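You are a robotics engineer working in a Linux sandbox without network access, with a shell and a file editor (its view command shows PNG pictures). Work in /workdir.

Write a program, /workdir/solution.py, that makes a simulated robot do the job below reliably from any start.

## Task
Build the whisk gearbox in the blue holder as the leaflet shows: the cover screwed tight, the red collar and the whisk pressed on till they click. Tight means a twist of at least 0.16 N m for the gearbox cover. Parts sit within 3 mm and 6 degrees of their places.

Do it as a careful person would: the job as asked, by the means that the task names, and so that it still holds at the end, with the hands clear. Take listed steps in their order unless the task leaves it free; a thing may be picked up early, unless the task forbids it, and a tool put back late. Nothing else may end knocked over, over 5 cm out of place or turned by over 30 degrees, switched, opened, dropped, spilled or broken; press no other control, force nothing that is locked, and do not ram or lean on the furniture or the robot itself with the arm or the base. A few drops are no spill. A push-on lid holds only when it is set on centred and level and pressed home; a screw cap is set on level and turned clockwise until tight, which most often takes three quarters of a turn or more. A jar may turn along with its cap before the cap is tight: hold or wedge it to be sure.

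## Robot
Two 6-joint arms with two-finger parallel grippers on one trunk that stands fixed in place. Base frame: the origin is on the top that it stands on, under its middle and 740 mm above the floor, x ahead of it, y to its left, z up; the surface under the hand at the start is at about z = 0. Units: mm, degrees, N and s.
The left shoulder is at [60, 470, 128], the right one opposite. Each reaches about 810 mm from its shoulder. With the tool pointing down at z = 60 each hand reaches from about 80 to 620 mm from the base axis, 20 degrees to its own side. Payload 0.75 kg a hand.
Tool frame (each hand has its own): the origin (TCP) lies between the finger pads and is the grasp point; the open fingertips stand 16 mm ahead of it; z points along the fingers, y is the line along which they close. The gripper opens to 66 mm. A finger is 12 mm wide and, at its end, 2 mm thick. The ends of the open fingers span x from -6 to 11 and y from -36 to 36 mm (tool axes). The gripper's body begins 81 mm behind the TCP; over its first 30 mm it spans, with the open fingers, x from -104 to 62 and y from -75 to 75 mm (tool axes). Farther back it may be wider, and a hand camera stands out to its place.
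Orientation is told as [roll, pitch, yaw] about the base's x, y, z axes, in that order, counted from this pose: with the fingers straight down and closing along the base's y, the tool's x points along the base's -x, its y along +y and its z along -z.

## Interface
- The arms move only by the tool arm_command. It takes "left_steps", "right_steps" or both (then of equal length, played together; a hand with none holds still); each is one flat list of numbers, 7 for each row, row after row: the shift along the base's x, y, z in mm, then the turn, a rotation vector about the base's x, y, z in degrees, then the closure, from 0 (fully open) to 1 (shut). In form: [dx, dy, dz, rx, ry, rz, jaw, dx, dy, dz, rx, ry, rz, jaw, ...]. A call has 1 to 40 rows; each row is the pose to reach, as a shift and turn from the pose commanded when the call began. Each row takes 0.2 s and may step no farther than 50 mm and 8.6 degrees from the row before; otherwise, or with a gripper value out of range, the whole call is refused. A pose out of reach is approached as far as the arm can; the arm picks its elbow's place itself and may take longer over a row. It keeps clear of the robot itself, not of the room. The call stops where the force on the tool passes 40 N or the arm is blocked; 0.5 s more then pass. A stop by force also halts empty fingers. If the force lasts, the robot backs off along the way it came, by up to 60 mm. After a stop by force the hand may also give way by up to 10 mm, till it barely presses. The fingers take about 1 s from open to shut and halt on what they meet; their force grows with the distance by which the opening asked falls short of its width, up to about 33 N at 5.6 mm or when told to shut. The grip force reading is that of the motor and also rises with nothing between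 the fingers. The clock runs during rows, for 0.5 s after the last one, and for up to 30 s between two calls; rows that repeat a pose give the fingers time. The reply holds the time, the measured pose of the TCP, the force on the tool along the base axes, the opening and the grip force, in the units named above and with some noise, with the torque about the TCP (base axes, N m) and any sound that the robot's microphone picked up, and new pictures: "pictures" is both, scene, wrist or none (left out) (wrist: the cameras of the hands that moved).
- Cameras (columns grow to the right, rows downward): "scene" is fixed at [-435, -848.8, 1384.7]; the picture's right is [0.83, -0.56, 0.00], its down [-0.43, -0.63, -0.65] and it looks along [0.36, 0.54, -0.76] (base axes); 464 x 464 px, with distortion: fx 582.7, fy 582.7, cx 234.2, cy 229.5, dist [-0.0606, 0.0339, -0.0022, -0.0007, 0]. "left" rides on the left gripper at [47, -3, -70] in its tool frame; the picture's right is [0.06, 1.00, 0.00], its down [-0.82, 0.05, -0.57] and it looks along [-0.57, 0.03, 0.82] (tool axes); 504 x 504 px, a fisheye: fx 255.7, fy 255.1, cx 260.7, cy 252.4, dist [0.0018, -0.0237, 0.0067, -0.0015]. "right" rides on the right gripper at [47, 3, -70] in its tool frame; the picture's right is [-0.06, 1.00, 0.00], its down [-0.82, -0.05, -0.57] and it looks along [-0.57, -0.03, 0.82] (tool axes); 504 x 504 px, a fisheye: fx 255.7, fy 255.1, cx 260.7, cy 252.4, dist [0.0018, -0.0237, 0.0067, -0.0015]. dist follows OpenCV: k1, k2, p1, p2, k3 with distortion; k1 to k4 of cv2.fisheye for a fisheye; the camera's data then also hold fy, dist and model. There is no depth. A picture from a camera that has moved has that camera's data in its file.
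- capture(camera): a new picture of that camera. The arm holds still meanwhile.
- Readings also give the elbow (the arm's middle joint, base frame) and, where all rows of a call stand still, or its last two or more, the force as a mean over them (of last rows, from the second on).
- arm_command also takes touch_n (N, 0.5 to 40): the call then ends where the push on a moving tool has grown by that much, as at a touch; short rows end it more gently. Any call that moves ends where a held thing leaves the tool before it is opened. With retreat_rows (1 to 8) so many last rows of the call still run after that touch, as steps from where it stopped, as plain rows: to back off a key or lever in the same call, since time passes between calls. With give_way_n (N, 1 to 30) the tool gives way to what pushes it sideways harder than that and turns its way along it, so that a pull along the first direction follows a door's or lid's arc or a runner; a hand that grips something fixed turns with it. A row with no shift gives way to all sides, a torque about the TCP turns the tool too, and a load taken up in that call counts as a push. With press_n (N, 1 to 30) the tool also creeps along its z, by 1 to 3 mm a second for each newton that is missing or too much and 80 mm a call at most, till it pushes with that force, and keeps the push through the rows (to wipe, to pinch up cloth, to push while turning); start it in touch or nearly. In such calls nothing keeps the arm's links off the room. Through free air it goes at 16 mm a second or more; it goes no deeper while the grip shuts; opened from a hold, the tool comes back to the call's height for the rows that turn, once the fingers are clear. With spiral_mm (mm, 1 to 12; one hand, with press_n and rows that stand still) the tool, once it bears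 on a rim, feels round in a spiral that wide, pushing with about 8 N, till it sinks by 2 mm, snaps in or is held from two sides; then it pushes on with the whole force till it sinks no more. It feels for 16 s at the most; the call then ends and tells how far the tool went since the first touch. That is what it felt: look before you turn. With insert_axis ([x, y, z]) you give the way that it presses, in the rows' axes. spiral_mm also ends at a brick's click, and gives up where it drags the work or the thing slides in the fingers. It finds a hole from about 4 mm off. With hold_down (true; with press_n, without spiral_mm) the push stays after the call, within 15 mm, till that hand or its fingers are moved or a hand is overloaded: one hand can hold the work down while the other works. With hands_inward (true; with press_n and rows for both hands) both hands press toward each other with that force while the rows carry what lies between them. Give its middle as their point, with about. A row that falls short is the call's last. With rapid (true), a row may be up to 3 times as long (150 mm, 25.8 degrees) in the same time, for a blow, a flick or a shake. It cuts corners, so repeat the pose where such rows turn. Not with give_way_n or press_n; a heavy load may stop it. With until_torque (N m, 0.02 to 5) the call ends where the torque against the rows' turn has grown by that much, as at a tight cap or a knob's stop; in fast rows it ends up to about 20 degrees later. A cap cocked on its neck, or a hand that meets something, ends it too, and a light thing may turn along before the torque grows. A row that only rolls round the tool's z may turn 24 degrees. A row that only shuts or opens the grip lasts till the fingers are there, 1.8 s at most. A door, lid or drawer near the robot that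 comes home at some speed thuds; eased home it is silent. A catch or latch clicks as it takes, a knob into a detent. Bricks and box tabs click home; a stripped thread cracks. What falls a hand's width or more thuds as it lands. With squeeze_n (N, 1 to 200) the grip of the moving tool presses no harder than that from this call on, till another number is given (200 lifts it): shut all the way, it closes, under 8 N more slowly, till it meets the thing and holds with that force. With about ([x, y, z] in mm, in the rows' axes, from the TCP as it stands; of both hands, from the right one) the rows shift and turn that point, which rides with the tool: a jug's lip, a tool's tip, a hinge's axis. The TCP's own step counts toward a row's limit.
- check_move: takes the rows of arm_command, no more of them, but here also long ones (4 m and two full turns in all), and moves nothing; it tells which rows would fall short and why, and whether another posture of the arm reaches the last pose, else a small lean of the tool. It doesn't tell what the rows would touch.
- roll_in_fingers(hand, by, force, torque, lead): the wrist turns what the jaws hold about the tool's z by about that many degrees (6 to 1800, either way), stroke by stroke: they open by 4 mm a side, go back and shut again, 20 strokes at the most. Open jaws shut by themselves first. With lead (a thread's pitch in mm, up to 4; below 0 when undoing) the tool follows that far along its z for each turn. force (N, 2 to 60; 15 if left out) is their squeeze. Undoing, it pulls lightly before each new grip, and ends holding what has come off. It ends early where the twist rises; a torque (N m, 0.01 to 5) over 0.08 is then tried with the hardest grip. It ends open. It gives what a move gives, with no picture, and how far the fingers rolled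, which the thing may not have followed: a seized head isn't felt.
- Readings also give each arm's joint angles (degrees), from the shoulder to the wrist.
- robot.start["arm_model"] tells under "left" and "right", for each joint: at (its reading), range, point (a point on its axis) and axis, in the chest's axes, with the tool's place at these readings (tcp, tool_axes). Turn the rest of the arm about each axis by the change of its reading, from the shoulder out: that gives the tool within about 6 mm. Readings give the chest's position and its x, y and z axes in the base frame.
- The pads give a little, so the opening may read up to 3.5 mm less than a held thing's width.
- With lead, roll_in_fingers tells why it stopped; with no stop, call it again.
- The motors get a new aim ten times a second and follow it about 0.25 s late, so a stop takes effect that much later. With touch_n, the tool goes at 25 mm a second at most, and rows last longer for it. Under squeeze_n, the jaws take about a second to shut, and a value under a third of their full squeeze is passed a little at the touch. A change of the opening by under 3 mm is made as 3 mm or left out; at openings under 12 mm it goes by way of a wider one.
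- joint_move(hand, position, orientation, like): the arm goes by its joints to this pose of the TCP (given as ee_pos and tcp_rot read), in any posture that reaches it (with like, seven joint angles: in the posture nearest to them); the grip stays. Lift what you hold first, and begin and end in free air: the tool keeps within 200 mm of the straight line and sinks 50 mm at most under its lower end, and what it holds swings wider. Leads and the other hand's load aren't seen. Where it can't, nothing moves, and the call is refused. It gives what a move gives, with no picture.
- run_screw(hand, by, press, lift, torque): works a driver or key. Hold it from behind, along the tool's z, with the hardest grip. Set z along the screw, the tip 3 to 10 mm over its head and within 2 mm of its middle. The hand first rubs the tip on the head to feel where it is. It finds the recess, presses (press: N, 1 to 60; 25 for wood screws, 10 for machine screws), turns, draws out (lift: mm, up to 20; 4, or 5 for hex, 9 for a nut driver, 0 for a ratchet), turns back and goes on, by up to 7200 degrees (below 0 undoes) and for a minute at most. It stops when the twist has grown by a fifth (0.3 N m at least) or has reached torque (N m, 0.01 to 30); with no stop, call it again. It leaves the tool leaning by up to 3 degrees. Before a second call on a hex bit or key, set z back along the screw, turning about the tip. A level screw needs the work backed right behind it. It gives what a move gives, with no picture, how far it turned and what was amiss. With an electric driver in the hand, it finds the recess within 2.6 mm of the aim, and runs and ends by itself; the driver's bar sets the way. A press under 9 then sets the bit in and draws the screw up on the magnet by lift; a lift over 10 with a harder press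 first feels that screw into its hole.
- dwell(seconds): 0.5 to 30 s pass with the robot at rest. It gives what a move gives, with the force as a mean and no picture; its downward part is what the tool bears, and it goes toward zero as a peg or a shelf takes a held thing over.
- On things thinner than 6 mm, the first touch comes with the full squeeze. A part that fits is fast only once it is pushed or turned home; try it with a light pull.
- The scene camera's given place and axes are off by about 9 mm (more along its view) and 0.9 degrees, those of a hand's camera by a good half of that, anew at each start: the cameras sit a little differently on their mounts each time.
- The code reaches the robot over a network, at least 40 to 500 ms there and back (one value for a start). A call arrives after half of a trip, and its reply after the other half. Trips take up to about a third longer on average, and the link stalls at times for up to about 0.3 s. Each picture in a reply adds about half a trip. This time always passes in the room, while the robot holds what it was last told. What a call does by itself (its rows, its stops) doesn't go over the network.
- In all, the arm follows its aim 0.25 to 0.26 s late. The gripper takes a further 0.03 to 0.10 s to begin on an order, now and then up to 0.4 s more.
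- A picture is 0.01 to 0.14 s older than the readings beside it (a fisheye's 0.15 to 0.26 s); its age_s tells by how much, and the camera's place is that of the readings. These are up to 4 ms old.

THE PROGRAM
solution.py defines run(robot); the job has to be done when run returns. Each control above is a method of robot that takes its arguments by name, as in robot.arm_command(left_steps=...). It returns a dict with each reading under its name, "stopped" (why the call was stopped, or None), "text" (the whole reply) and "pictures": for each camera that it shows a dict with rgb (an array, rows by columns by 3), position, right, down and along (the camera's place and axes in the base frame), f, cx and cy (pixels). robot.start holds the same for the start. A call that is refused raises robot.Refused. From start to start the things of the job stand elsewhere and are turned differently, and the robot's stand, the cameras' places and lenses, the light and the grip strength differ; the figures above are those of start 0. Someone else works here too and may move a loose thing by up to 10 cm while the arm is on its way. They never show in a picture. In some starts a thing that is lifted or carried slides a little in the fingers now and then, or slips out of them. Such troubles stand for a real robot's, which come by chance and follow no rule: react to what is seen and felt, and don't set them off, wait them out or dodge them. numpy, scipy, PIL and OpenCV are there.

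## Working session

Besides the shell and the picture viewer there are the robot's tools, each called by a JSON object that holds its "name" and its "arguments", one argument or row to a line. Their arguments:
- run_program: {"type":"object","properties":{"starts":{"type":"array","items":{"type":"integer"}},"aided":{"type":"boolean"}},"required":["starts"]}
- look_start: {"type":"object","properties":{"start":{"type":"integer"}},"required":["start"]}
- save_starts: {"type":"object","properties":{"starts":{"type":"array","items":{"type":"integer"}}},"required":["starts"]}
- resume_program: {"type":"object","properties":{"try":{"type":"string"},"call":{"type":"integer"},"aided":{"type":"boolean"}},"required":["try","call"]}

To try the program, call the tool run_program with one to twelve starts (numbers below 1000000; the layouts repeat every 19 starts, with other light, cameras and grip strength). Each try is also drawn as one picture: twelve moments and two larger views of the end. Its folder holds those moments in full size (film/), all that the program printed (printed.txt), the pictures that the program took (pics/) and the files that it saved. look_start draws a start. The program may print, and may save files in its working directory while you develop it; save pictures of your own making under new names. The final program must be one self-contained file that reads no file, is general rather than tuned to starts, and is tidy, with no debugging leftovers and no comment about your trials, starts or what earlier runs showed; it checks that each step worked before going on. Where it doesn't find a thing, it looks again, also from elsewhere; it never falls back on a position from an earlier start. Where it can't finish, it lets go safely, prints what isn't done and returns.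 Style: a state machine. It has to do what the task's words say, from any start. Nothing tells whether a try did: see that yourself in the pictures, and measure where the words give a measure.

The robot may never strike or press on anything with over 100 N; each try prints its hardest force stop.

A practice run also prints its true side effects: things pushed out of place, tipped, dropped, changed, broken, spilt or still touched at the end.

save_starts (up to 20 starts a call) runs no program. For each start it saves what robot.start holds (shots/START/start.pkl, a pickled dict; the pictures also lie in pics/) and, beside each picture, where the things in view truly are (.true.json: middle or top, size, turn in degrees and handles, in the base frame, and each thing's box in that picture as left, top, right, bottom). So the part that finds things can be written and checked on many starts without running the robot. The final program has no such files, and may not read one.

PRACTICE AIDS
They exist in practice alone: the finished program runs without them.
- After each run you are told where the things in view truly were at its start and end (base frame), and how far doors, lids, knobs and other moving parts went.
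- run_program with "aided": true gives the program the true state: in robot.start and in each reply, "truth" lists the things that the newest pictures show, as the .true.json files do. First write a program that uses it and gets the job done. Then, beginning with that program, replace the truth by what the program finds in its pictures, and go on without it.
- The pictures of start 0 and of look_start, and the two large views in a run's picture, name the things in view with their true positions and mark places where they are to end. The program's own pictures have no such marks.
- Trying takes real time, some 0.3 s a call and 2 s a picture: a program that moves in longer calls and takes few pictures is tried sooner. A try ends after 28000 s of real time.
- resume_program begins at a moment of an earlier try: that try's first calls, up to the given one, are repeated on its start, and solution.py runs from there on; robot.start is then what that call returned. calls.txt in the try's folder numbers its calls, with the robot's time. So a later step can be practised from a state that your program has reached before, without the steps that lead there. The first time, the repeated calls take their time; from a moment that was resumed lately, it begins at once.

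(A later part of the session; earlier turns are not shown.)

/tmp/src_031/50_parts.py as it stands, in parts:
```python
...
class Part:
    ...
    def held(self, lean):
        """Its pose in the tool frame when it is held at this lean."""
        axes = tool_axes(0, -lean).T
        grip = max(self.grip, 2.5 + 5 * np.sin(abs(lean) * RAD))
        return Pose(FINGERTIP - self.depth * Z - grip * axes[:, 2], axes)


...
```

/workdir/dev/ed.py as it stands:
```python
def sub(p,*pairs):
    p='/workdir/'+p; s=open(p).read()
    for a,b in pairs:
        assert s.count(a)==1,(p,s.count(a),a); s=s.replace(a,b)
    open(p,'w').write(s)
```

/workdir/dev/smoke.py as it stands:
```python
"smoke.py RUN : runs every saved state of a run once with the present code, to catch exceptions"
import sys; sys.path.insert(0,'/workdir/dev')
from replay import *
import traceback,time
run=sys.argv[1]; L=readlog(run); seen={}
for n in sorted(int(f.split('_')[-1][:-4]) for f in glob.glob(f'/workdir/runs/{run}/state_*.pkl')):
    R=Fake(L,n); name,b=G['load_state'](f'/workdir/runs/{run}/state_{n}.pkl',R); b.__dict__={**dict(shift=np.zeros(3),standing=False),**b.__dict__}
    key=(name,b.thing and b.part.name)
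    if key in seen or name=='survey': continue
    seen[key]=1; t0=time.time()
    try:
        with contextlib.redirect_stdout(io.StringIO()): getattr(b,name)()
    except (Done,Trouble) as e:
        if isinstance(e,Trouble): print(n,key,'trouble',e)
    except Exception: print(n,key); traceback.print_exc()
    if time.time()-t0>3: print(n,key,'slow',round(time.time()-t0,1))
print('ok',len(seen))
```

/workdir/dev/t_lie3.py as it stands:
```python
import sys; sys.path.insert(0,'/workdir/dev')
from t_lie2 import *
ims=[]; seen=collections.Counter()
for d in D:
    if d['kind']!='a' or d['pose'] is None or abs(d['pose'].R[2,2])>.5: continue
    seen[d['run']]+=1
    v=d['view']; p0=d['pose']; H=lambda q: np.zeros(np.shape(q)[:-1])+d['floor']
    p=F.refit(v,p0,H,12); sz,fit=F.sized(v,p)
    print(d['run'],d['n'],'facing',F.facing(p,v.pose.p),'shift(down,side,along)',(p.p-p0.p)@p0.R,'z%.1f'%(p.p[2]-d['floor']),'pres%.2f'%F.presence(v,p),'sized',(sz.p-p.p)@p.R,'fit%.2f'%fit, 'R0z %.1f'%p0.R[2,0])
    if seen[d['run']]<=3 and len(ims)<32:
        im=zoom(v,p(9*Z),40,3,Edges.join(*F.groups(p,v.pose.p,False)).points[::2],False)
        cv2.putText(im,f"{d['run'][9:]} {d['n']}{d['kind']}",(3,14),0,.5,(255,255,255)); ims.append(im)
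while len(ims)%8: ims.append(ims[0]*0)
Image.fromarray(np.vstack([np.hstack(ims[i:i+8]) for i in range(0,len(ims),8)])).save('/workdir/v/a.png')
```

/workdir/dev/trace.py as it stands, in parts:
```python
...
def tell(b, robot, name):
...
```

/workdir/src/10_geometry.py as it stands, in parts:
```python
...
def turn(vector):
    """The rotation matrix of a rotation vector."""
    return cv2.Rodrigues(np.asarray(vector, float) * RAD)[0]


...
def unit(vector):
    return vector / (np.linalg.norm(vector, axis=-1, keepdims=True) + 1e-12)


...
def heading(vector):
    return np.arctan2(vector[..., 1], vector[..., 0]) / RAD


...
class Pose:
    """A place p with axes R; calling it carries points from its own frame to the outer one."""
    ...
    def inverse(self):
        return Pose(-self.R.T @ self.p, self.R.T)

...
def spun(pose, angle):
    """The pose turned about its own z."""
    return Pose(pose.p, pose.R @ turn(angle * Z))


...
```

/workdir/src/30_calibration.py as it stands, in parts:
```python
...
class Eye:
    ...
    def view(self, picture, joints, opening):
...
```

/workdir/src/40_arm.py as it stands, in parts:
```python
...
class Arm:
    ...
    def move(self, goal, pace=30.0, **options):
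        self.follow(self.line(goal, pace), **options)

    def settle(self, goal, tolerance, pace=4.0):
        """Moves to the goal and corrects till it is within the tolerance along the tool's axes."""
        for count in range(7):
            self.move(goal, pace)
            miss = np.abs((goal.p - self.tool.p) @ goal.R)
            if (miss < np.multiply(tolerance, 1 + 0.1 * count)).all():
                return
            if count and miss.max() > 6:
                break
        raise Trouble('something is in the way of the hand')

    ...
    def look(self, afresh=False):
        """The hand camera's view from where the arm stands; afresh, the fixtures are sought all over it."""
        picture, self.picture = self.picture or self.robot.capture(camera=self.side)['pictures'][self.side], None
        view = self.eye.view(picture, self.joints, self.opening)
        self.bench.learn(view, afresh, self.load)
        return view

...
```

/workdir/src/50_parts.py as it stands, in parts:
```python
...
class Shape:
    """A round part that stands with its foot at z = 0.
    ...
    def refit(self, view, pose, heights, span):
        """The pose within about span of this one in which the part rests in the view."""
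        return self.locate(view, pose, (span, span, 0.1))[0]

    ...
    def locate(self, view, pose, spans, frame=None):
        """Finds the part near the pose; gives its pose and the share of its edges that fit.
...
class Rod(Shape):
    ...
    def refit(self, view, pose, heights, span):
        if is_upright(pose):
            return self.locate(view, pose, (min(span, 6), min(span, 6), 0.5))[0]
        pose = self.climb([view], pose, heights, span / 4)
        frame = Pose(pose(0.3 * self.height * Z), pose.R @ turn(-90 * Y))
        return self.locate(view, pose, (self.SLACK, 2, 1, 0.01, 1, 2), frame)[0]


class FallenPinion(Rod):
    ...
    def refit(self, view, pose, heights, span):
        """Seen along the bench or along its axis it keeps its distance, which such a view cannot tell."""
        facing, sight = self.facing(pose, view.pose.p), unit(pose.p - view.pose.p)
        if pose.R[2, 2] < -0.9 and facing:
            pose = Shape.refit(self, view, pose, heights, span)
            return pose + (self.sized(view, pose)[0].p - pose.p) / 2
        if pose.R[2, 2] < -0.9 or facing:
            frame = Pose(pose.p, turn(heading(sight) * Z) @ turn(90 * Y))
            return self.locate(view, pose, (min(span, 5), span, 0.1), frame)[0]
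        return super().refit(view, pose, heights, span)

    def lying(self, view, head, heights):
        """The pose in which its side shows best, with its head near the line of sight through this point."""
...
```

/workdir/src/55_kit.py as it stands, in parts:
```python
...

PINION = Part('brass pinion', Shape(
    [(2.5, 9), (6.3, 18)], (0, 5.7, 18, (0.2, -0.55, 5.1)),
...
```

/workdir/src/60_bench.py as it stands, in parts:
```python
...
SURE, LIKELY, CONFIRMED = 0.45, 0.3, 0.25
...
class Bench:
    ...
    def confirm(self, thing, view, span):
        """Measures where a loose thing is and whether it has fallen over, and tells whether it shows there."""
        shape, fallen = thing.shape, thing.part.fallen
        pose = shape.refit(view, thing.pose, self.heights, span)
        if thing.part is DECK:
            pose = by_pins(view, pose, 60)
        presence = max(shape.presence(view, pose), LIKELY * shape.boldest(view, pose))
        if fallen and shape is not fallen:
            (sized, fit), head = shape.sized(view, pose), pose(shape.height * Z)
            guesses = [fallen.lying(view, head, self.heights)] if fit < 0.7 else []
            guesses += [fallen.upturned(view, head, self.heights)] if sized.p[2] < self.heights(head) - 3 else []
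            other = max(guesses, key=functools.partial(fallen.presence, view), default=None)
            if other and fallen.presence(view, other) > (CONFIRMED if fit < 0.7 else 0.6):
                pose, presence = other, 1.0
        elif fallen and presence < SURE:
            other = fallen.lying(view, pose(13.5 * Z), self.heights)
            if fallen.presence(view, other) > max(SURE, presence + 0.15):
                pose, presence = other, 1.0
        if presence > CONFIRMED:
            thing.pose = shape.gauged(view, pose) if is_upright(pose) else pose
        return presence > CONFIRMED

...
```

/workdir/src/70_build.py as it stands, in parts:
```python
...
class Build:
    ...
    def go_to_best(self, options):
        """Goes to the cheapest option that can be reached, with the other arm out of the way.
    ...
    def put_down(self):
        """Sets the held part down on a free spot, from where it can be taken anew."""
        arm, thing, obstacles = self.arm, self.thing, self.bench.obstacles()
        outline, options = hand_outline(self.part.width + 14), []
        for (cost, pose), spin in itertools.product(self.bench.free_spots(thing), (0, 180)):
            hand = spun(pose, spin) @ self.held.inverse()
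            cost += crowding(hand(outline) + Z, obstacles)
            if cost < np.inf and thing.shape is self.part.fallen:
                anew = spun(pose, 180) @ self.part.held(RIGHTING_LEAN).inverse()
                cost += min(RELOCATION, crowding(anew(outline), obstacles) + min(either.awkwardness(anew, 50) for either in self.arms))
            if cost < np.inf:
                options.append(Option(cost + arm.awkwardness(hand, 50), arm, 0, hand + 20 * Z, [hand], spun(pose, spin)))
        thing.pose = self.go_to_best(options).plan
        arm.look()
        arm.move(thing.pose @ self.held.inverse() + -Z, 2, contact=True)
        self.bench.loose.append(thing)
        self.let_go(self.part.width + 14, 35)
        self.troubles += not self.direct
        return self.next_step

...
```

```bash
cd /workdir; f(){ grep -v "search\|cpu\|back_off\|survey" runs/036_start$1/out.txt | sed -n "$2p" | cut -c1-200 | sed 's/brass pinion//; s/  */ /g'; }; echo == 4; f 4 1,32; echo == 14; f 14 1,22; echo == 7; f 7 6,16; echo == 1; f 1 6,16
```

```text
== 4
 22 t 87.7 approach wire whisk r op 31.0 F[ -6.8 -10.3 0.2] lean24 at[215.2 -60.6 27.9] lying19 TRUE[284, -37, 24] z-2 tilt94 yaw18 presence0.53 
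 23 t 90.5 close_in wire whisk r op 31.0 F[ 7.4 12.6 -2.1] lean23 at[215.5 -59. 28. ] lying17 TRUE[284, -37, 24] z-2 tilt94 yaw18 presence0.52 
 26 t 94.8 grasp wire whisk r op 12.4 F[ 7. 11.2 0.2] lean23 held[29.7 -0.2 20.4] INDIRECT TRUE[284, -36, 24] z-2 tilt94 yaw16 
 32 t 109.5 put_down wire whisk r op 27.4 F[ 2.1 2.4 -4.8] lean12 at[320. -99.2 4.5] lying90 TRUE[328, -29, 15] z-24 tilt81 yaw-23 
 34 t 118.6 approach r op 18.4 F[1.2 0.5 3.3] lean25 at[221.1 -57.8 -1.3] TRUE[225, -57, 9] z0 tilt0 yaw141 presence0.66 
 35 t 120.8 close_in r op 18.4 F[0.1 0.8 3.6] lean25 at[219.2 -57.7 -2.6] TRUE[225, -57, 9] z0 tilt0 yaw141 presence0.75 
37 TROUBLE in grasp something is in the way of the hand
 39 t 127.2 approach r op 18.4 F[ 0.2 -0.1 -3.9] lean24 at[219.2 -57.7 -2.6] TRUE[225, -57, 9] z0 tilt0 yaw141 
 43 t 138.1 inspect r op 65.8 F[-0.4 0.2 3.2] TRUE[225, -57, 9] z0 tilt0 yaw141 presence0.79 
43 TROUBLE in approach no hand can take the 
 44 t 144.4 approach r op 65.8 F[-0.6 -1.9 1.4] lean1 at[222.3 -57.7 -2.1] TRUE[225, -57, 9] z0 tilt0 yaw141 
 50 t 157.7 inspect l op 66.0 F[-4.8 12.6 -0.4] TRUE[225, -57, 9] z0 tilt0 yaw141 presence0.84 
 54 t 171.6 approach r op 18.4 F[-0.1 1.4 3.4] lean12 at[223.9 -60. -2.7] TRUE[225, -57, 9] z0 tilt0 yaw141 presence0.79 
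 55 t 173.7 close_in r op 18.4 F[ 0.6 -0.2 3.4] lean12 at[223.8 -60. -2.3] TRUE[225, -57, 9] z0 tilt0 yaw141 presence0.84 
 58 t 177.9 grasp r op 10.0 F[-1.2 2. -0.1] lean12 held[ 4. -0.2 29.6] INDIRECT TRUE[225, -57, 9] z0 tilt1 yaw137 
 64 t 194.2 put_down r op 25.9 F[ 1.3 0. -5.7] lean12 at[ 180. -105. 0.] TRUE[182, -106, 9] z0 tilt0 yaw-134 
 66 t 205.5 approach r op 30.0 F[-0.5 0.3 4.4] lean37 at[ 178.6 -108.2 -0.4] TRUE[182, -106, 9] z0 tilt0 yaw-134 presence0.78 
 67 t 207.7 close_in r op 30.0 F[ 1.7 -0.1 3.2] lean37 at[ 178.7 -108.1 -0.4] TRUE[182, -106, 9] z0 tilt0 yaw-134 presence0.76 
 70 t 212.3 grasp r op 10.2 F[-1.6 -1.9 1.5] lean37 held[-2.9 -0.2 26.1] TRUE[181, -106, 9] z0 tilt4 yaw-134 
DROP at [108.5 -76.9 21.9] 89.51794171382379
 78 t 236.8 carry r op 26.1 F[4.4 5. 2.3] lean1 miss[ 93.1 -306.3 137.8] held[-2.9 -0.2 26.1] tilt36.5 TRUE[132, -83, 9] z0 tilt180 yaw26 
80 TROUBLE in approach the is not where it was seen presence0.01 NO
 81 t 246.3 approach r op 30.1 F[ 0.7 -0.4 3.1] lean37 at[ 178.7 -108.1 -0.4] TRUE[132, -83, 9] z0 tilt180 yaw26 
 85 t 258.3 inspect r op 66.0 F[0.4 0.4 3.8] TRUE[132, -83, 9] z0 tilt180 yaw26 presence0.81 
87 TROUBLE in approach the has fallen over presence0.71
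 90 t 274.5 approach r op 30.0 F[0.4 0. 4.3] lean52 at[121.1 -76.2 6.1] lying-49 TRUE[132, -83, 9] z0 tilt180 yaw26 presence0.65 
 91 t 276.6 close_in r op 30.0 F[-1.8 -4.3 3. ] lean52 at[121.2 -76.1 5.8] lying-49 TRUE[132, -83, 9] z0 tilt180 yaw26 presence0.64 
 93 t 279.9 grasp r op 10.0 F[-2.3 -4.5 3.1] lean52 held[-2.1 -0. 27. ] TRUE[132, -82, 9] z0 tilt180 yaw26 
 95 t 288.5 carry r op 10.0 F[1.3 1.1 3. ] lean38 miss[ 1.1 -0.8 15.6] held[-2.1 -0. 27. ] tilt0.7 TRUE[158, 8, 62] z55 tilt90 yaw-90 
 96 t 290.4 aim r op 10.0 F[0.7 0.4 2.8] miss[ 0.2 -0.4 5.5] held[-1.5 0.1 27.5] tilt0.3 TRUE[158, 9, 53] z46 tilt90 yaw-90 
 97 t 292.7 land r op 10.0 F[-1.4 -4.1 8.8] miss[-0.4 -0.2 0. ] held[-1.5 0.1 27.5] tilt0.5 TRUE[157, 9, 48] z39 tilt100 yaw-93 
 98 t 294.7 lift_again r op 10.0 F[ 5.1 10.2 -2.6] miss[-0.3 1.2 13.9] held[-1.5 0.1 27.5] tilt0.1 TRUE[157, 11, 61] z53 tilt100 yaw-93 
== 14
 30 t 113.0 approach l op 29.9 F[ 0.6 -1.2 3.7] lean37 at[174.4 12.5 5.5] TRUE[179, 13, 15] z6 tilt0 yaw147 presence0.67 
 31 t 115.0 close_in l op 29.9 F[-2.3 5.6 2.1] lean37 at[174.3 11.9 2.5] TRUE[179, 13, 15] z6 tilt0 yaw147 presence0.68 
38 TROUBLE in grasp something is in the way of the hand
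 40 t 125.8 approach l op 29.9 F[ 2.7 -7.6 -4.8] lean38 at[174.3 11.9 2.5] TRUE[179, 13, 15] z6 tilt0 yaw147 
 44 t 138.4 inspect l op 66.0 F[ 0.2 -1.1 4. ] TRUE[179, 13, 15] z6 tilt0 yaw147 presence0.94 
 46 t 152.6 approach l op 29.9 F[ 0.8 -1.8 3.7] lean38 at[174.7 12.4 5.1] TRUE[179, 13, 15] z6 tilt0 yaw147 presence0.69 
 47 t 154.6 close_in l op 29.9 F[-1.8 5.5 2.2] lean37 at[174.8 12.3 4.5] TRUE[179, 13, 15] z6 tilt0 yaw147 presence0.60 
 49 t 157.8 grasp l op 10.2 F[-1.1 5.7 3.7] lean38 held[-3.2 0. 24.8] TRUE[181, 12, 15] z6 tilt2 yaw153 
DROP at [152.3 54.4 17.7] 68.8842218476281
 56 t 177.3 carry l op 26.2 F[ 4.6 -5.7 1.6] lean1 miss[ 44.8 338.2 138.9] held[-3.2 0. 24.8] tilt37.5 TRUE[170, 73, 9] z0 tilt180 yaw-20 
58 TROUBLE in approach the is not where it was seen presence0.00 NO
 59 t 186.8 approach l op 30.3 F[ 1. -1.3 3.9] lean23 at[174.8 12.3 4.5] TRUE[170, 73, 9] z0 tilt180 yaw-20 
 67 t 204.4 inspect l op 66.0 F[-1.8 5.9 0.1] TRUE[170, 73, 9] z0 tilt180 yaw-20 presence0.87 
 71 t 220.3 approach r op 18.4 F[0.6 1.1 2.7] lean50 at[166.4 73.6 17.9] lying-90 TRUE[170, 73, 9] z0 tilt180 yaw-20 presence0.68 
 72 t 222.3 close_in r op 18.4 F[-4.3 -8.4 3.3] lean50 at[166.4 73.5 17.9] lying-90 TRUE[170, 73, 9] z0 tilt180 yaw-20 presence0.53 
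 75 t 226.2 grasp r op 9.9 F[4.5 7.2 0. ] lean50 held[-5.3 0.5 6.3] INDIRECT TRUE[169, 73, 9] z0 tilt180 yaw-19 
 82 t 245.6 put_down r op 25.8 F[ 2.8 5.9 -4.8] lean38 at[ 116. -115.4 6.3] lying120 TRUE[113, -111, 6] z-2 tilt90 yaw-150 
 84 t 250.8 approach r op 29.9 F[1.2 0.8 3.2] lean22 at[ 113.6 -117.9 6.6] lying119 TRUE[113, -111, 6] z-2 tilt90 yaw-150 presence0.41 
85 TROUBLE in close_in stopped in row 14 (right hand): the force on the tool passed its limit at 46 N (the readings are from after the stop); the commanded pose is now the measured one
 89 t 264.9 approach r op 29.9 F[-0.1 0.3 3.9] lean22 at[ 114.2 -117.4 6.9] lying119 TRUE[113, -111, 6] z-1 tilt90 yaw-150 presence0.74 
 90 t 266.9 close_in r op 29.9 F[-2.2 -5.6 0.4] lean22 at[ 114.9 -117.5 5.9] lying120 TRUE[113, -111, 6] z-1 tilt90 yaw-150 presence0.59 
 92 t 270.7 grasp r op 9.9 F[-0.6 -3.6 0.2] lean22 held[-8.4 -0.2 10.2] INDIRECT TRUE[113, -111, 6] z-1 tilt90 yaw-149 
== 7
36 TROUBLE in approach the is not where it was seen presence0.01 NO
 38 t 135.4 approach l op 30.1 F[-12.6 11.2 -0.6] lean38 at[290.6 61.2 -2.5] TRUE[272, 95, 9] z0 tilt180 yaw-113 
 42 t 146.7 inspect l op 65.9 F[ 0.3 -0.5 3.2] TRUE[272, 95, 9] z0 tilt180 yaw-113 presence0.97 
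 44 t 155.2 approach l op 30.1 F[ 0.6 -2.3 3.4] lean38 at[265.5 94.8 17. ] lying-90 TRUE[272, 95, 9] z0 tilt180 yaw-113 presence0.99 
 45 t 157.4 close_in l op 30.1 F[ 6.7 -14.7 -2. ] lean38 at[265.4 94.5 17.5] lying-90 TRUE[272, 95, 9] z0 tilt180 yaw-113 presence0.99 
52 TROUBLE in grasp something is in the way of the hand
 54 t 169.8 approach l op 30.1 F[-4.7 13.1 1.7] lean39 at[265.4 94.5 17.5] lying-90 TRUE[272, 95, 9] z0 tilt180 yaw-113 
 58 t 181.3 inspect l op 65.9 F[0.5 1.2 2.8] TRUE[272, 95, 9] z0 tilt180 yaw-113 presence0.99 
 60 t 191.9 approach l op 30.1 F[-0.2 -1.9 3.3] lean38 at[265.3 94.9 16.9] lying-90 TRUE[272, 95, 9] z0 tilt180 yaw-113 presence0.98 
 61 t 194.0 close_in l op 30.1 F[ 5.5 -13.1 0.7] lean38 at[265.2 94.8 16.7] lying-90 TRUE[272, 95, 9] z0 tilt180 yaw-113 presence0.98 
68 TROUBLE in grasp something is in the way of the hand
== 1
34 TROUBLE in approach the is not where it was seen presence0.01 NO
 35 t 123.4 approach r op 30.1 F[0.3 0. 3.1] lean37 at[ 416.6 -208.7 -0.8] TRUE[387, -138, 6] z-2 tilt90 yaw-19 
 41 t 138.9 inspect r op 65.9 F[0.7 0.6 3.4] TRUE[387, -138, 6] z-2 tilt90 yaw-19 presence0.81 
 43 t 148.3 approach r op 30.1 F[ 0.6 -0.6 3.3] lean38 at[ 391.2 -129.6 6.6] lying-113 TRUE[387, -138, 6] z-2 tilt90 yaw-19 presence0.83 
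 44 t 150.3 close_in r op 30.1 F[-4.3 -4.2 3.3] lean38 at[ 391.1 -129.6 6.1] lying-113 TRUE[387, -138, 6] z-2 tilt90 yaw-19 presence0.83 
46 TROUBLE in grasp the fingers shut to 0 mm on the 
 48 t 156.7 approach r op 0.0 F[ 6.3 5.3 -4.5] lean38 at[ 391.1 -129.6 6.1] lying-113 TRUE[389, -134, 6] z-3 tilt90 yaw-12 
 52 t 167.6 inspect r op 65.9 F[0.4 0.9 3.5] TRUE[389, -134, 6] z-3 tilt90 yaw-12 presence0.65 
 54 t 178.9 approach r op 23.0 F[0.4 1. 3.4] lean45 at[ 393.1 -125.6 6.1] lying-108 TRUE[389, -134, 6] z-3 tilt90 yaw-12 presence0.85 
 55 t 180.8 close_in r op 23.0 F[-4.4 -3.9 2.1] lean45 at[ 392.9 -125.5 5.5] lying-108 TRUE[389, -134, 6] z-3 tilt90 yaw-12 presence0.86 
57 TROUBLE in grasp the fingers shut to 0 mm on the 
```

```bash
cd /workdir; g(){ awk -v a=$2 -v b=$3 '$1>=a && $1<=b' runs/036_start$1/moves.txt | cut -c1-170; echo; }; g 4 34 38; g 14 30 39; g 7 44 53; g 14 84 87; g 1 44 46; grep -h "something is in the way" runs/03[1-3]*/out.txt | cut -c1-80 | sort | uniq -c | head; cat src/30_calibration.py | sed -n 1,110p
```

```text
34 r 22 goal [232.  -60.5  54.5] err [ 0.3 -0.6  2.5 -0.4  0.9 -0.3] F [1.2 0.5 3.3] op 18.4 q [  58.6   31.1   81.5   20.5   80.2 -125. ]  
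35 r 4 goal [228.5 -57.8  38.6] err [ 0.7 -1.3  0.6 -0.4  0.6  0.3] F [0.1 0.8 3.6] op 18.4 q [  59.1   32.8   82.3   20.4   77.7 -125.9]  
36 r 4 goal [221.8 -57.7  26.3] err [ 5.8 -1.   9.5  0.3  0.4 -0.9] F [ 3.5 -0.8 17.8] op 18.8 q [  59.2   32.3   83.9   21.    75.7 -125.6]  
37 r 3 goal [221.8 -57.7  26.3] err [ 5.7 -0.6  9.4  0.5 -0.1 -1.1] F [ 1.1 -6.2 20.9] op 19.3 q [  59.3   32.1   84.2   20.9   75.1 -125.4]  

30 l 22 goal [181.6  42.   50.8] err [ 0.4  1.1 -1.   0.9 -0.1  0.1] F [ 0.6 -1.2  3.7] op 29.9 q [ 64.2  12.7 118.9  51.2  29.4  93.4]  
31 l 4 goal [179.6  32.1  37.7] err [ 1.3  0.3 -0.   0.5  0.   0. ] F [-2.3  5.6  2.1] op 29.9 q [ 65.   15.5 117.6  54.4  28.   90.5]  
32 l 4 goal [177.6  24.3  25.3] err [ 1.5  2.5  1.2  0.7 -0.  -0. ] F [-3.3 14.7  9. ] op 29.2 q [ 65.7  17.7 116.9  56.5  26.9  88.7]  
33 l 1 goal [177.6  24.3  25.3] err [ 1.4  2.6  1.1  0.4  0.1 -0. ] F [-1.8  9.7 11.6] op 29.2 q [ 65.6  17.7 117.1  57.5  26.8  87.7]  
34 l 1 goal [177.6  24.3  25.3] err [ 1.6  2.5  1.   0.4  0.1 -0. ] F [-4.5 20.  13.9] op 28.9 q [ 65.6  17.7 117.1  57.5  26.8  87.7]  
35 l 1 goal [177.6  24.3  25.3] err [ 1.7  2.5  1.   0.4  0.1 -0. ] F [-4.1 22.5 12.7] op 28.6 q [ 65.6  17.7 117.1  57.4  26.9  87.7]  
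36 l 1 goal [177.6  24.3  25.3] err [2.1 2.3 0.9 0.2 0.1 0.2] F [-3.4 26.8 19.1] op 27.9 q [ 65.6  17.7 117.2  58.1  26.6  87.1]  
37 l 1 goal [177.6  24.3  25.3] err [2.1 2.3 0.9 0.2 0.1 0.2] F [-4.6 28.2 20.4] op 27.9 q [ 65.6  17.7 117.2  58.1  26.6  87.1]  
38 l 1 goal [177.6  24.3  25.3] err [2.1 2.2 0.9 0.2 0.1 0.3] F [-5.4 32.4 20.3] op 27.5 q [ 65.6  17.7 117.2  58.1  26.6  87.2]  

44 l 10 goal [265.5  63.7  35.7] err [-0.7 -0.5 -1.9  0.1  0.6 -0.1] F [ 0.6 -2.3  3.4] op 30.1 q [ 67.6  53.3  49.8 -11.9 111.9 -22.7]  
45 l 4 goal [265.5  74.5  23.2] err [-0.1 -0.  -0.8  0.2  0.4 -0.2] F [  6.7 -14.7  -2. ] op 30.1 q [ 67.1  51.3  55.9 -11.9 107.8 -22. ]  
46 l 3 goal [265.4  81.6  14.2] err [-0.5  0.1  3.3 -0.2  0.2 -0.4] F [ 3.8 -9.1 -0.2] op 30.1 q [ 67.   49.6  60.  -12.  104.9 -21.6]  
47 l 1 goal [265.4  81.6  14.2] err [ 0.1 -0.7  2.5 -0.5  0.4 -0.8] F [-5.6 11.9  6.4] op 30.1 q [ 66.9  49.6  60.  -12.  104.6 -22.1]  
48 l 1 goal [265.4  81.6  14.2] err [ 0.  -0.4  2.8 -0.2  0.3 -0.5] F [-4.7  9.7  7.7] op 30.1 q [ 66.9  49.8  59.8 -12.1 105.  -21.8]  
49 l 1 goal [265.4  81.6  14.2] err [-0.2 -0.4  2.5 -0.3  0.5 -0.4] F [-4.6  9.1 10.2] op 30.2 q [ 66.8  49.8  59.7 -11.8 105.  -21.9]  
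50 l 1 goal [265.4  81.6  14.2] err [-0.3 -0.4  2.4 -0.3  0.5 -0.4] F [ 1.1 -0.2 13.7] op 30.1 q [ 66.8  49.8  59.8 -11.8 105.  -21.8]  
51 l 1 goal [265.4  81.6  14.2] err [-0.2 -0.4  2.4 -0.3  0.5 -0.4] F [-3.2  5.8 14. ] op 30.2 q [ 66.8  49.8  59.8 -11.8 105.  -21.9]  
52 l 1 goal [265.4  81.6  14.2] err [ 0.3 -0.3  2.7 -0.1  0.  -0.7] F [ 0.6 -0.8 15.2] op 30.2 q [ 67.   49.8  59.8 -12.3 104.9 -21.8]  

84 r 6 goal [ 119.6 -121.6   45.2] err [ 0.3  0.3  2.3 -0.2  0.1  0.1] F [1.2 0.8 3.2] op 29.9 q [ 70.4   2.  128.3  28.3  37.4 111.5]  
87 r 5 goal [ 144.  -114.2   59.6] err [-1.  -0.8 -2.   0.2 -0.5  0.2] F [-3.8 -4.9  2. ] op 29.9 q [ 53.9  34.1  96.1  45.4  96.5 113.3]  

44 r 4 goal [ 380.6 -154.2   30.9] err [ 0.8 -0.9 -0.1  0.  -0.2 -0.1] F [-4.3 -4.2  3.3] op 30.1 q [ 33.9  12.8 123.1  68.4  21.2 -84.9]  
45 r 4 goal [ 383.4 -147.3   20.9] err [ 0.6  0.   0.7 -0.  -0.3 -0. ] F [-3.7 -4.3  3.3] op 30.1 q [ 34.6  15.1 121.9  71.1  20.2 -87.3]  

      1 1834 TROUBLE in grasp something is in the way of the hand
      1 1856 TROUBLE in grasp something is in the way of the hand
      1 1875 TROUBLE in grasp something is in the way of the hand
      1 198 TROUBLE in grasp something is in the way of the hand
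      1 37 TROUBLE in grasp something is in the way of the hand
      1 43 TROUBLE in grasp something is in the way of the hand
      1 93 TROUBLE in grasp something is in the way of the hand
# ---------------------------------------------------------------- fixtures and calibration

class Fixture:
    """A thing that stays in its place and whose edges show where a camera is.

    looks: how it looks from above, as boxes (kind of colour, half x, half y), each painted over the last.
    """

    def __init__(self, belief, half, top, colour, looks):
        self.belief, self.half, self.top, self.looks = belief, np.array(half), top, looks
        self.rim = Edges.rectangle(*half, top, colour, 20, 7)
        self.slot = belief.allot([100.0, 100.0, 100.0])
        self.known = False

    @property
    def pose(self):
        x, y, yaw = self.belief.mean[self.slot]
        return Pose([x, y, 0], turn(yaw * Z))

    def put(self, pose):
        self.belief.reset(self.slot, [*pose.p[:2], heading(pose.R[:, 0])], [40.0, 40.0, 10.0])
        self.known = True

    def covers(self, points, margin=0.0):
        return self.known & (np.abs(self.pose.inverse()(points)[..., :2]) < self.half + margin).all(-1)


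class Box(Fixture):
    """A tray, or the block for the whisk; floor is the height at which things lie on it."""

    def __init__(self, belief, half, top, floor, colour, looks):
        super().__init__(belief, half, top, colour, looks)
        self.floor, self.colour = floor, colour

    def coarse(self, view):
        """The view in which to seek the edges from afar: only what stands out from the bench shows."""
        return view.showing(-60 * greenness(view.smooth)[..., None] * self.colour / (self.colour @ self.colour))

    def edges(self, eye):
        rim = self.rim.placed(self.pose)
        return rim[(rim.wall_seen(eye) < 0) & (length(rim.points - eye) < 460)]

    def obstacles(self):
        if self.floor == self.top:
            return [Obstacle(self.pose, self.top, self.half)]
        return [Obstacle(self.pose + self.pose.R[:, axis] * side * (self.half[axis] - 3), self.top,
                         np.where(np.arange(2) == axis, 4, self.half)) for axis in (0, 1) for side in (1, -1)]


class Holder(Fixture):
    """The blue block on its plate, with the gear base; built holds the radius and top of what stands on that."""

    PLATE, PLATE_TOP = np.array([37.5, 61.45]), 6.0
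    DRUM_RADIUS, DRUM_TOP = 25.65, 36.0
    PINS = 12.6 * towards([0, 120, 240])
    SCREWS = np.array([[x, y, 6.0] for x in (-27, 27) for y in (-54, 54)])

    def __init__(self, belief):
        looks = [('bare', 66, 52), (None, 50, 70), ('blue', 33, 41), (None, 32, 32), ('dark', 15, 15)]
        super().__init__(belief, (38.1, 45.95), 20.0, BLUE, looks)
        self.floor = self.top
        plate = Edges.rectangle(*self.PLATE, self.PLATE_TOP, RED + BRIGHT, 16, 3)
        self.plate = plate[np.abs(plate.points[:, 1]) > self.half[1] + 3]
        drum = Edges.circle(self.DRUM_RADIUS, self.DRUM_TOP, -BLUE - BRIGHT)
        self.drum = drum[np.abs(wrap(heading(drum.points), 120)) > 22]
        self.built = []

    def obstacles(self):
        return [Obstacle(self.pose, self.top, self.half), Obstacle(self.pose, self.PLATE_TOP, self.PLATE),
                Obstacle(self.pose, 27, radius=30), Obstacle(self.pose, self.DRUM_TOP, radius=self.DRUM_RADIUS),
                *(Obstacle(Pose(self.pose(pin)), 46, radius=2) for pin in self.PINS)]

    def coarse(self, view):
        """The view in which to seek the edges from afar: light and shade are taken out."""
        return view.showing(100 * tint(view.smooth))

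    def edges(self, eye):
        eye = self.pose.inverse()(eye)
        plate = self.plate[self.plate.wall_seen(eye) < 0.15]
        past_block = plate.points + (eye - plate.points) * (self.top - self.PLATE_TOP) / (eye[2] - self.PLATE_TOP)
        plate = plate[np.abs(past_block[:, 1]) > self.half[1] + 2]
        edges = Edges.join(self.rim[self.rim.wall_seen(eye) < 0.01], plate)
        edges = edges[~behind_cylinder(edges.points, eye, np.zeros(3), 30.5, 27.0)]
        edges = edges[~behind_cylinder(edges.points, eye, np.zeros(3), self.DRUM_RADIUS + 1.5, self.DRUM_TOP + 3)]
        edges = Edges.join(edges, self.drum[self.drum.wall_seen(eye) < -0.15])
        for radius, top in self.built:
            edges = edges[~behind_cylinder(edges.points, eye, np.zeros(3), radius + 1.5, top)]
        return edges.placed(self.pose)


class Belief:
    """A Gaussian estimate of the arms' errors, the cameras' mounts and the fixtures' places."""

    def __init__(self):
        self.mean, self.spread = np.zeros(0), np.zeros((0, 0))

    def allot(self, deviations):
        slot = slice(len(self.mean), len(self.mean) + len(deviations))
        self.mean = np.pad(self.mean, (0, len(deviations)))
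        self.spread = np.pad(self.spread, (0, len(deviations)))
        self.reset(slot, 0.0, deviations)
        return slot

    def reset(self, slot, mean, deviations):
        self.fade(slot, 0.0, deviations)
        self.mean[slot] = mean

    def saved(self):
        return self.mean.copy(), self.spread.copy()
```

```bash
cd /workdir; python - <<'E'
import sys,re; sys.path.insert(0,'dev')
from ed import sub
sub('src/60_bench.py',('''        elif fallen and presence < SURE:
            other = fallen.lying(view, pose(13.5 * Z), self.heights)
            if fallen.presence(view, other) > max(SURE, presence + 0.15):
                pose, presence = other, 1.0
''',''))
sub('src/50_parts.py',('''        """Seen along the bench or along its axis it keeps its distance, which such a view cannot tell."""
        facing, sight = self.facing(pose, view.pose.p), unit(pose.p - view.pose.p)
        if pose.R[2, 2] < -0.9 and facing:
            pose = Shape.refit(self, view, pose, heights, span)
            return pose + (self.sized(view, pose)[0].p - pose.p) / 2
        if pose.R[2, 2] < -0.9 or facing:
            frame = Pose(pose.p, turn(heading(sight) * Z) @ turn(90 * Y))
            return self.locate(view, pose, (min(span, 5), span, 0.1), frame)[0]
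        return super().refit(view, pose, heights, span)
''','''        """Seen along its axis, its size helps to tell its distance; seen along the bench, it keeps its distance."""
        if self.facing(pose, view.pose.p):
            pose = self.locate(view, pose, (span, span, 0.1), pose)[0]
            sized, fit = self.sized(view, pose)
            return pose + (fit > 0.6) * (sized.p - pose.p) / 2
        if pose.R[2, 2] < -0.9:
            across = Pose(pose.p, turn(heading(pose.p - view.pose.p) * Z) @ turn(90 * Y))
            return self.locate(view, pose, (min(span, 5), span, 0.1), across)[0]
        return super().refit(view, pose, heights, span)
'''))
sub('src/70_build.py',('''hand + 20 * Z, [hand], spun(pose, spin)))
        thing.pose = self.go_to_best(options).plan
        arm.look()
        arm.move(thing.pose @ self.held.inverse() + -Z, 2, contact=True)
''','''hand + 20 * Z, [hand], pose))
        best = self.go_to_best(options)
        arm.look()
        arm.move(best.onward[0] + -Z, 2, contact=True)
        thing.pose = best.plan
'''),("anew = spun(pose, 180) @","anew = spun(pose, 180) @"))
sub('src/40_arm.py',("for count in range(7):","for count in range(6):"),("1 + 0.1 * count","1 + 0.08 * count ** 2"))
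E
grep -n "RIGHTING_LEAN" src/*.py; python dev/t_lie3.py | awk '{print $2,$(NF-10),$(NF-9),$(NF-8),$(NF-7),$(NF-6)}' | paste - - - - | head -14; dev/build.sh trace y1; python dev/smoke.py 036_start14 2>&1 | tail -6; python dev/smoke.py 033_start41 2>&1 | tail -6
```

```text
src/55_kit.py:2:RIGHTING_LEAN = -52
src/55_kit.py:31:    leans={**LEANS, -45: 30, RIGHTING_LEAN: 32, -68: 40, -90: 40, -112: 45, -130: 50, 128: 50, 135: 50, 142: 50}, fallen=FallenPinion())
src/70_build.py:268:                anew = spun(pose, 180) @ self.part.held(RIGHTING_LEAN).inverse()
45 -0.1] z6.0 pres0.82 sized [	44 -1.4] z1.4 pres0.85 sized [	56 ] z2.1 pres0.86 sized [	68 -2.1] z2.0 pres0.86 sized [
84 -1.3] z2.3 pres0.85 sized [	96 -2.1] z2.4 pres0.83 sized [	108 -1.9] z1.6 pres0.84 sized [	120 -2.4] z1.7 pres0.83 sized [
45 -3.2 0.4] z5.5 pres0.76 sized	57 -0.4 0.3] z5.8 pres0.77 sized	69 -0.5] z5.6 pres0.75 sized [	53 0. ] z5.5 pres0.50 sized
69 0. ] z5.4 pres0.49 sized	83 0.] z5.3 pres0.55 sized [-0.6	103 0. ] z5.3 pres0.56 sized	122 0. ] z5.3 pres0.51 sized
144 0. ] z5.4 pres0.47 sized	43 -2.1] z4.7 pres0.87 sized [	68 -0.2] z4.9 pres0.89 sized [	85 -1.5] z5.0 pres0.88 sized [
102 -0.9] z5.5 pres0.93 sized [	119 -1.5] z4.4 pres0.91 sized [	43 -0.2] z6.2 pres0.84 sized [	42 z5.6 pres0.88 sized [ 0.6
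57 1.4 2.3] z6.3 pres0.74 sized	68 1.7 -0.7] z7.0 pres0.90 sized	82 -0.3 0.3] z6.6 pres0.87 sized	94 -0.2] z6.2 pres0.89 sized [
107 1.6 0.7] z6.4 pres0.87 sized	45 -2.3 0.8] z5.1 pres0.82 sized	57 z5.9 pres0.79 sized [ 0.7	70 -1.5] z6.5 pres0.86 sized [
82 -0.3] z5.9 pres0.81 sized [	94 -0.4] z6.2 pres0.83 sized [	108 ] z6.8 pres0.82 sized [	45 -1.2 0.5] z6.3 pres0.88 sized
57 -1.6 0.3] z5.6 pres0.89 sized	69 -0.3] z5.3 pres0.86 sized [	86 0. 0.1] z5.4 pres0.85 sized	103 -0.2] z5.8 pres0.88 sized [
119 -0.5] z5.0 pres0.88 sized [	46 -0.7] z5.6 pres0.85 sized [	81 0.6] z4.4 pres0.84 sized [	93 0. ] z4.4 pres0.82 sized
105 1.2 0.3] z4.9 pres0.82 sized	117 1.3 0.5] z5.1 pres0.83 sized	130 0.7 0.7] z5.1 pres0.81 sized	142 1.2 0.4] z5.4 pres0.82 sized
48 ] z6.3 pres0.93 sized [			
2161 solution.py
26 ('approach', None) slow 4.5
31 ('grasp', 'brass pinion') trouble the fingers shut to 28 mm on the brass pinion
44 ('approach', 'brass pinion') slow 3.6
49 ('carry', 'brass pinion') trouble the arm falls short
ok 12
358 ('grasp', 'wire whisk')
361 ('carry', 'wire whisk')
364 ('aim', 'wire whisk')
367 ('land', 'wire whisk')
368 ('push_in', 'wire whisk')
ok 90
```

```bash
cd /workdir; ls; wc -l src/*.py solution.py; cat dev/build.sh
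```

```text
__pycache__
dev
moves.txt
pics
runs
shots
solution.py
src
start0
v
   191 src/10_geometry.py
   216 src/20_camera.py
   239 src/30_calibration.py
   218 src/40_arm.py
    66 src/45_map.py
   314 src/50_parts.py
    74 src/55_kit.py
   219 src/60_bench.py
   496 src/70_build.py
  2161 solution.py
  4194 total
#!/bin/bash
# build.sh [extra dev files...] : src/*.py + hooks + extras -> solution.py
cd /workdir; python - "$@" <<'PY'
import sys,glob
parts=[open(f).read().strip('\n') for f in sorted(glob.glob('src/*.py'))]
if len(sys.argv)>1: parts+=[open('dev/'+f+'.py').read().strip('\n') for f in ['hook']+sys.argv[1:]]
open('solution.py','w').write('\n\n\n'.join(parts)+'\n')
PY
python -m py_compile solution.py && wc -l solution.py
```

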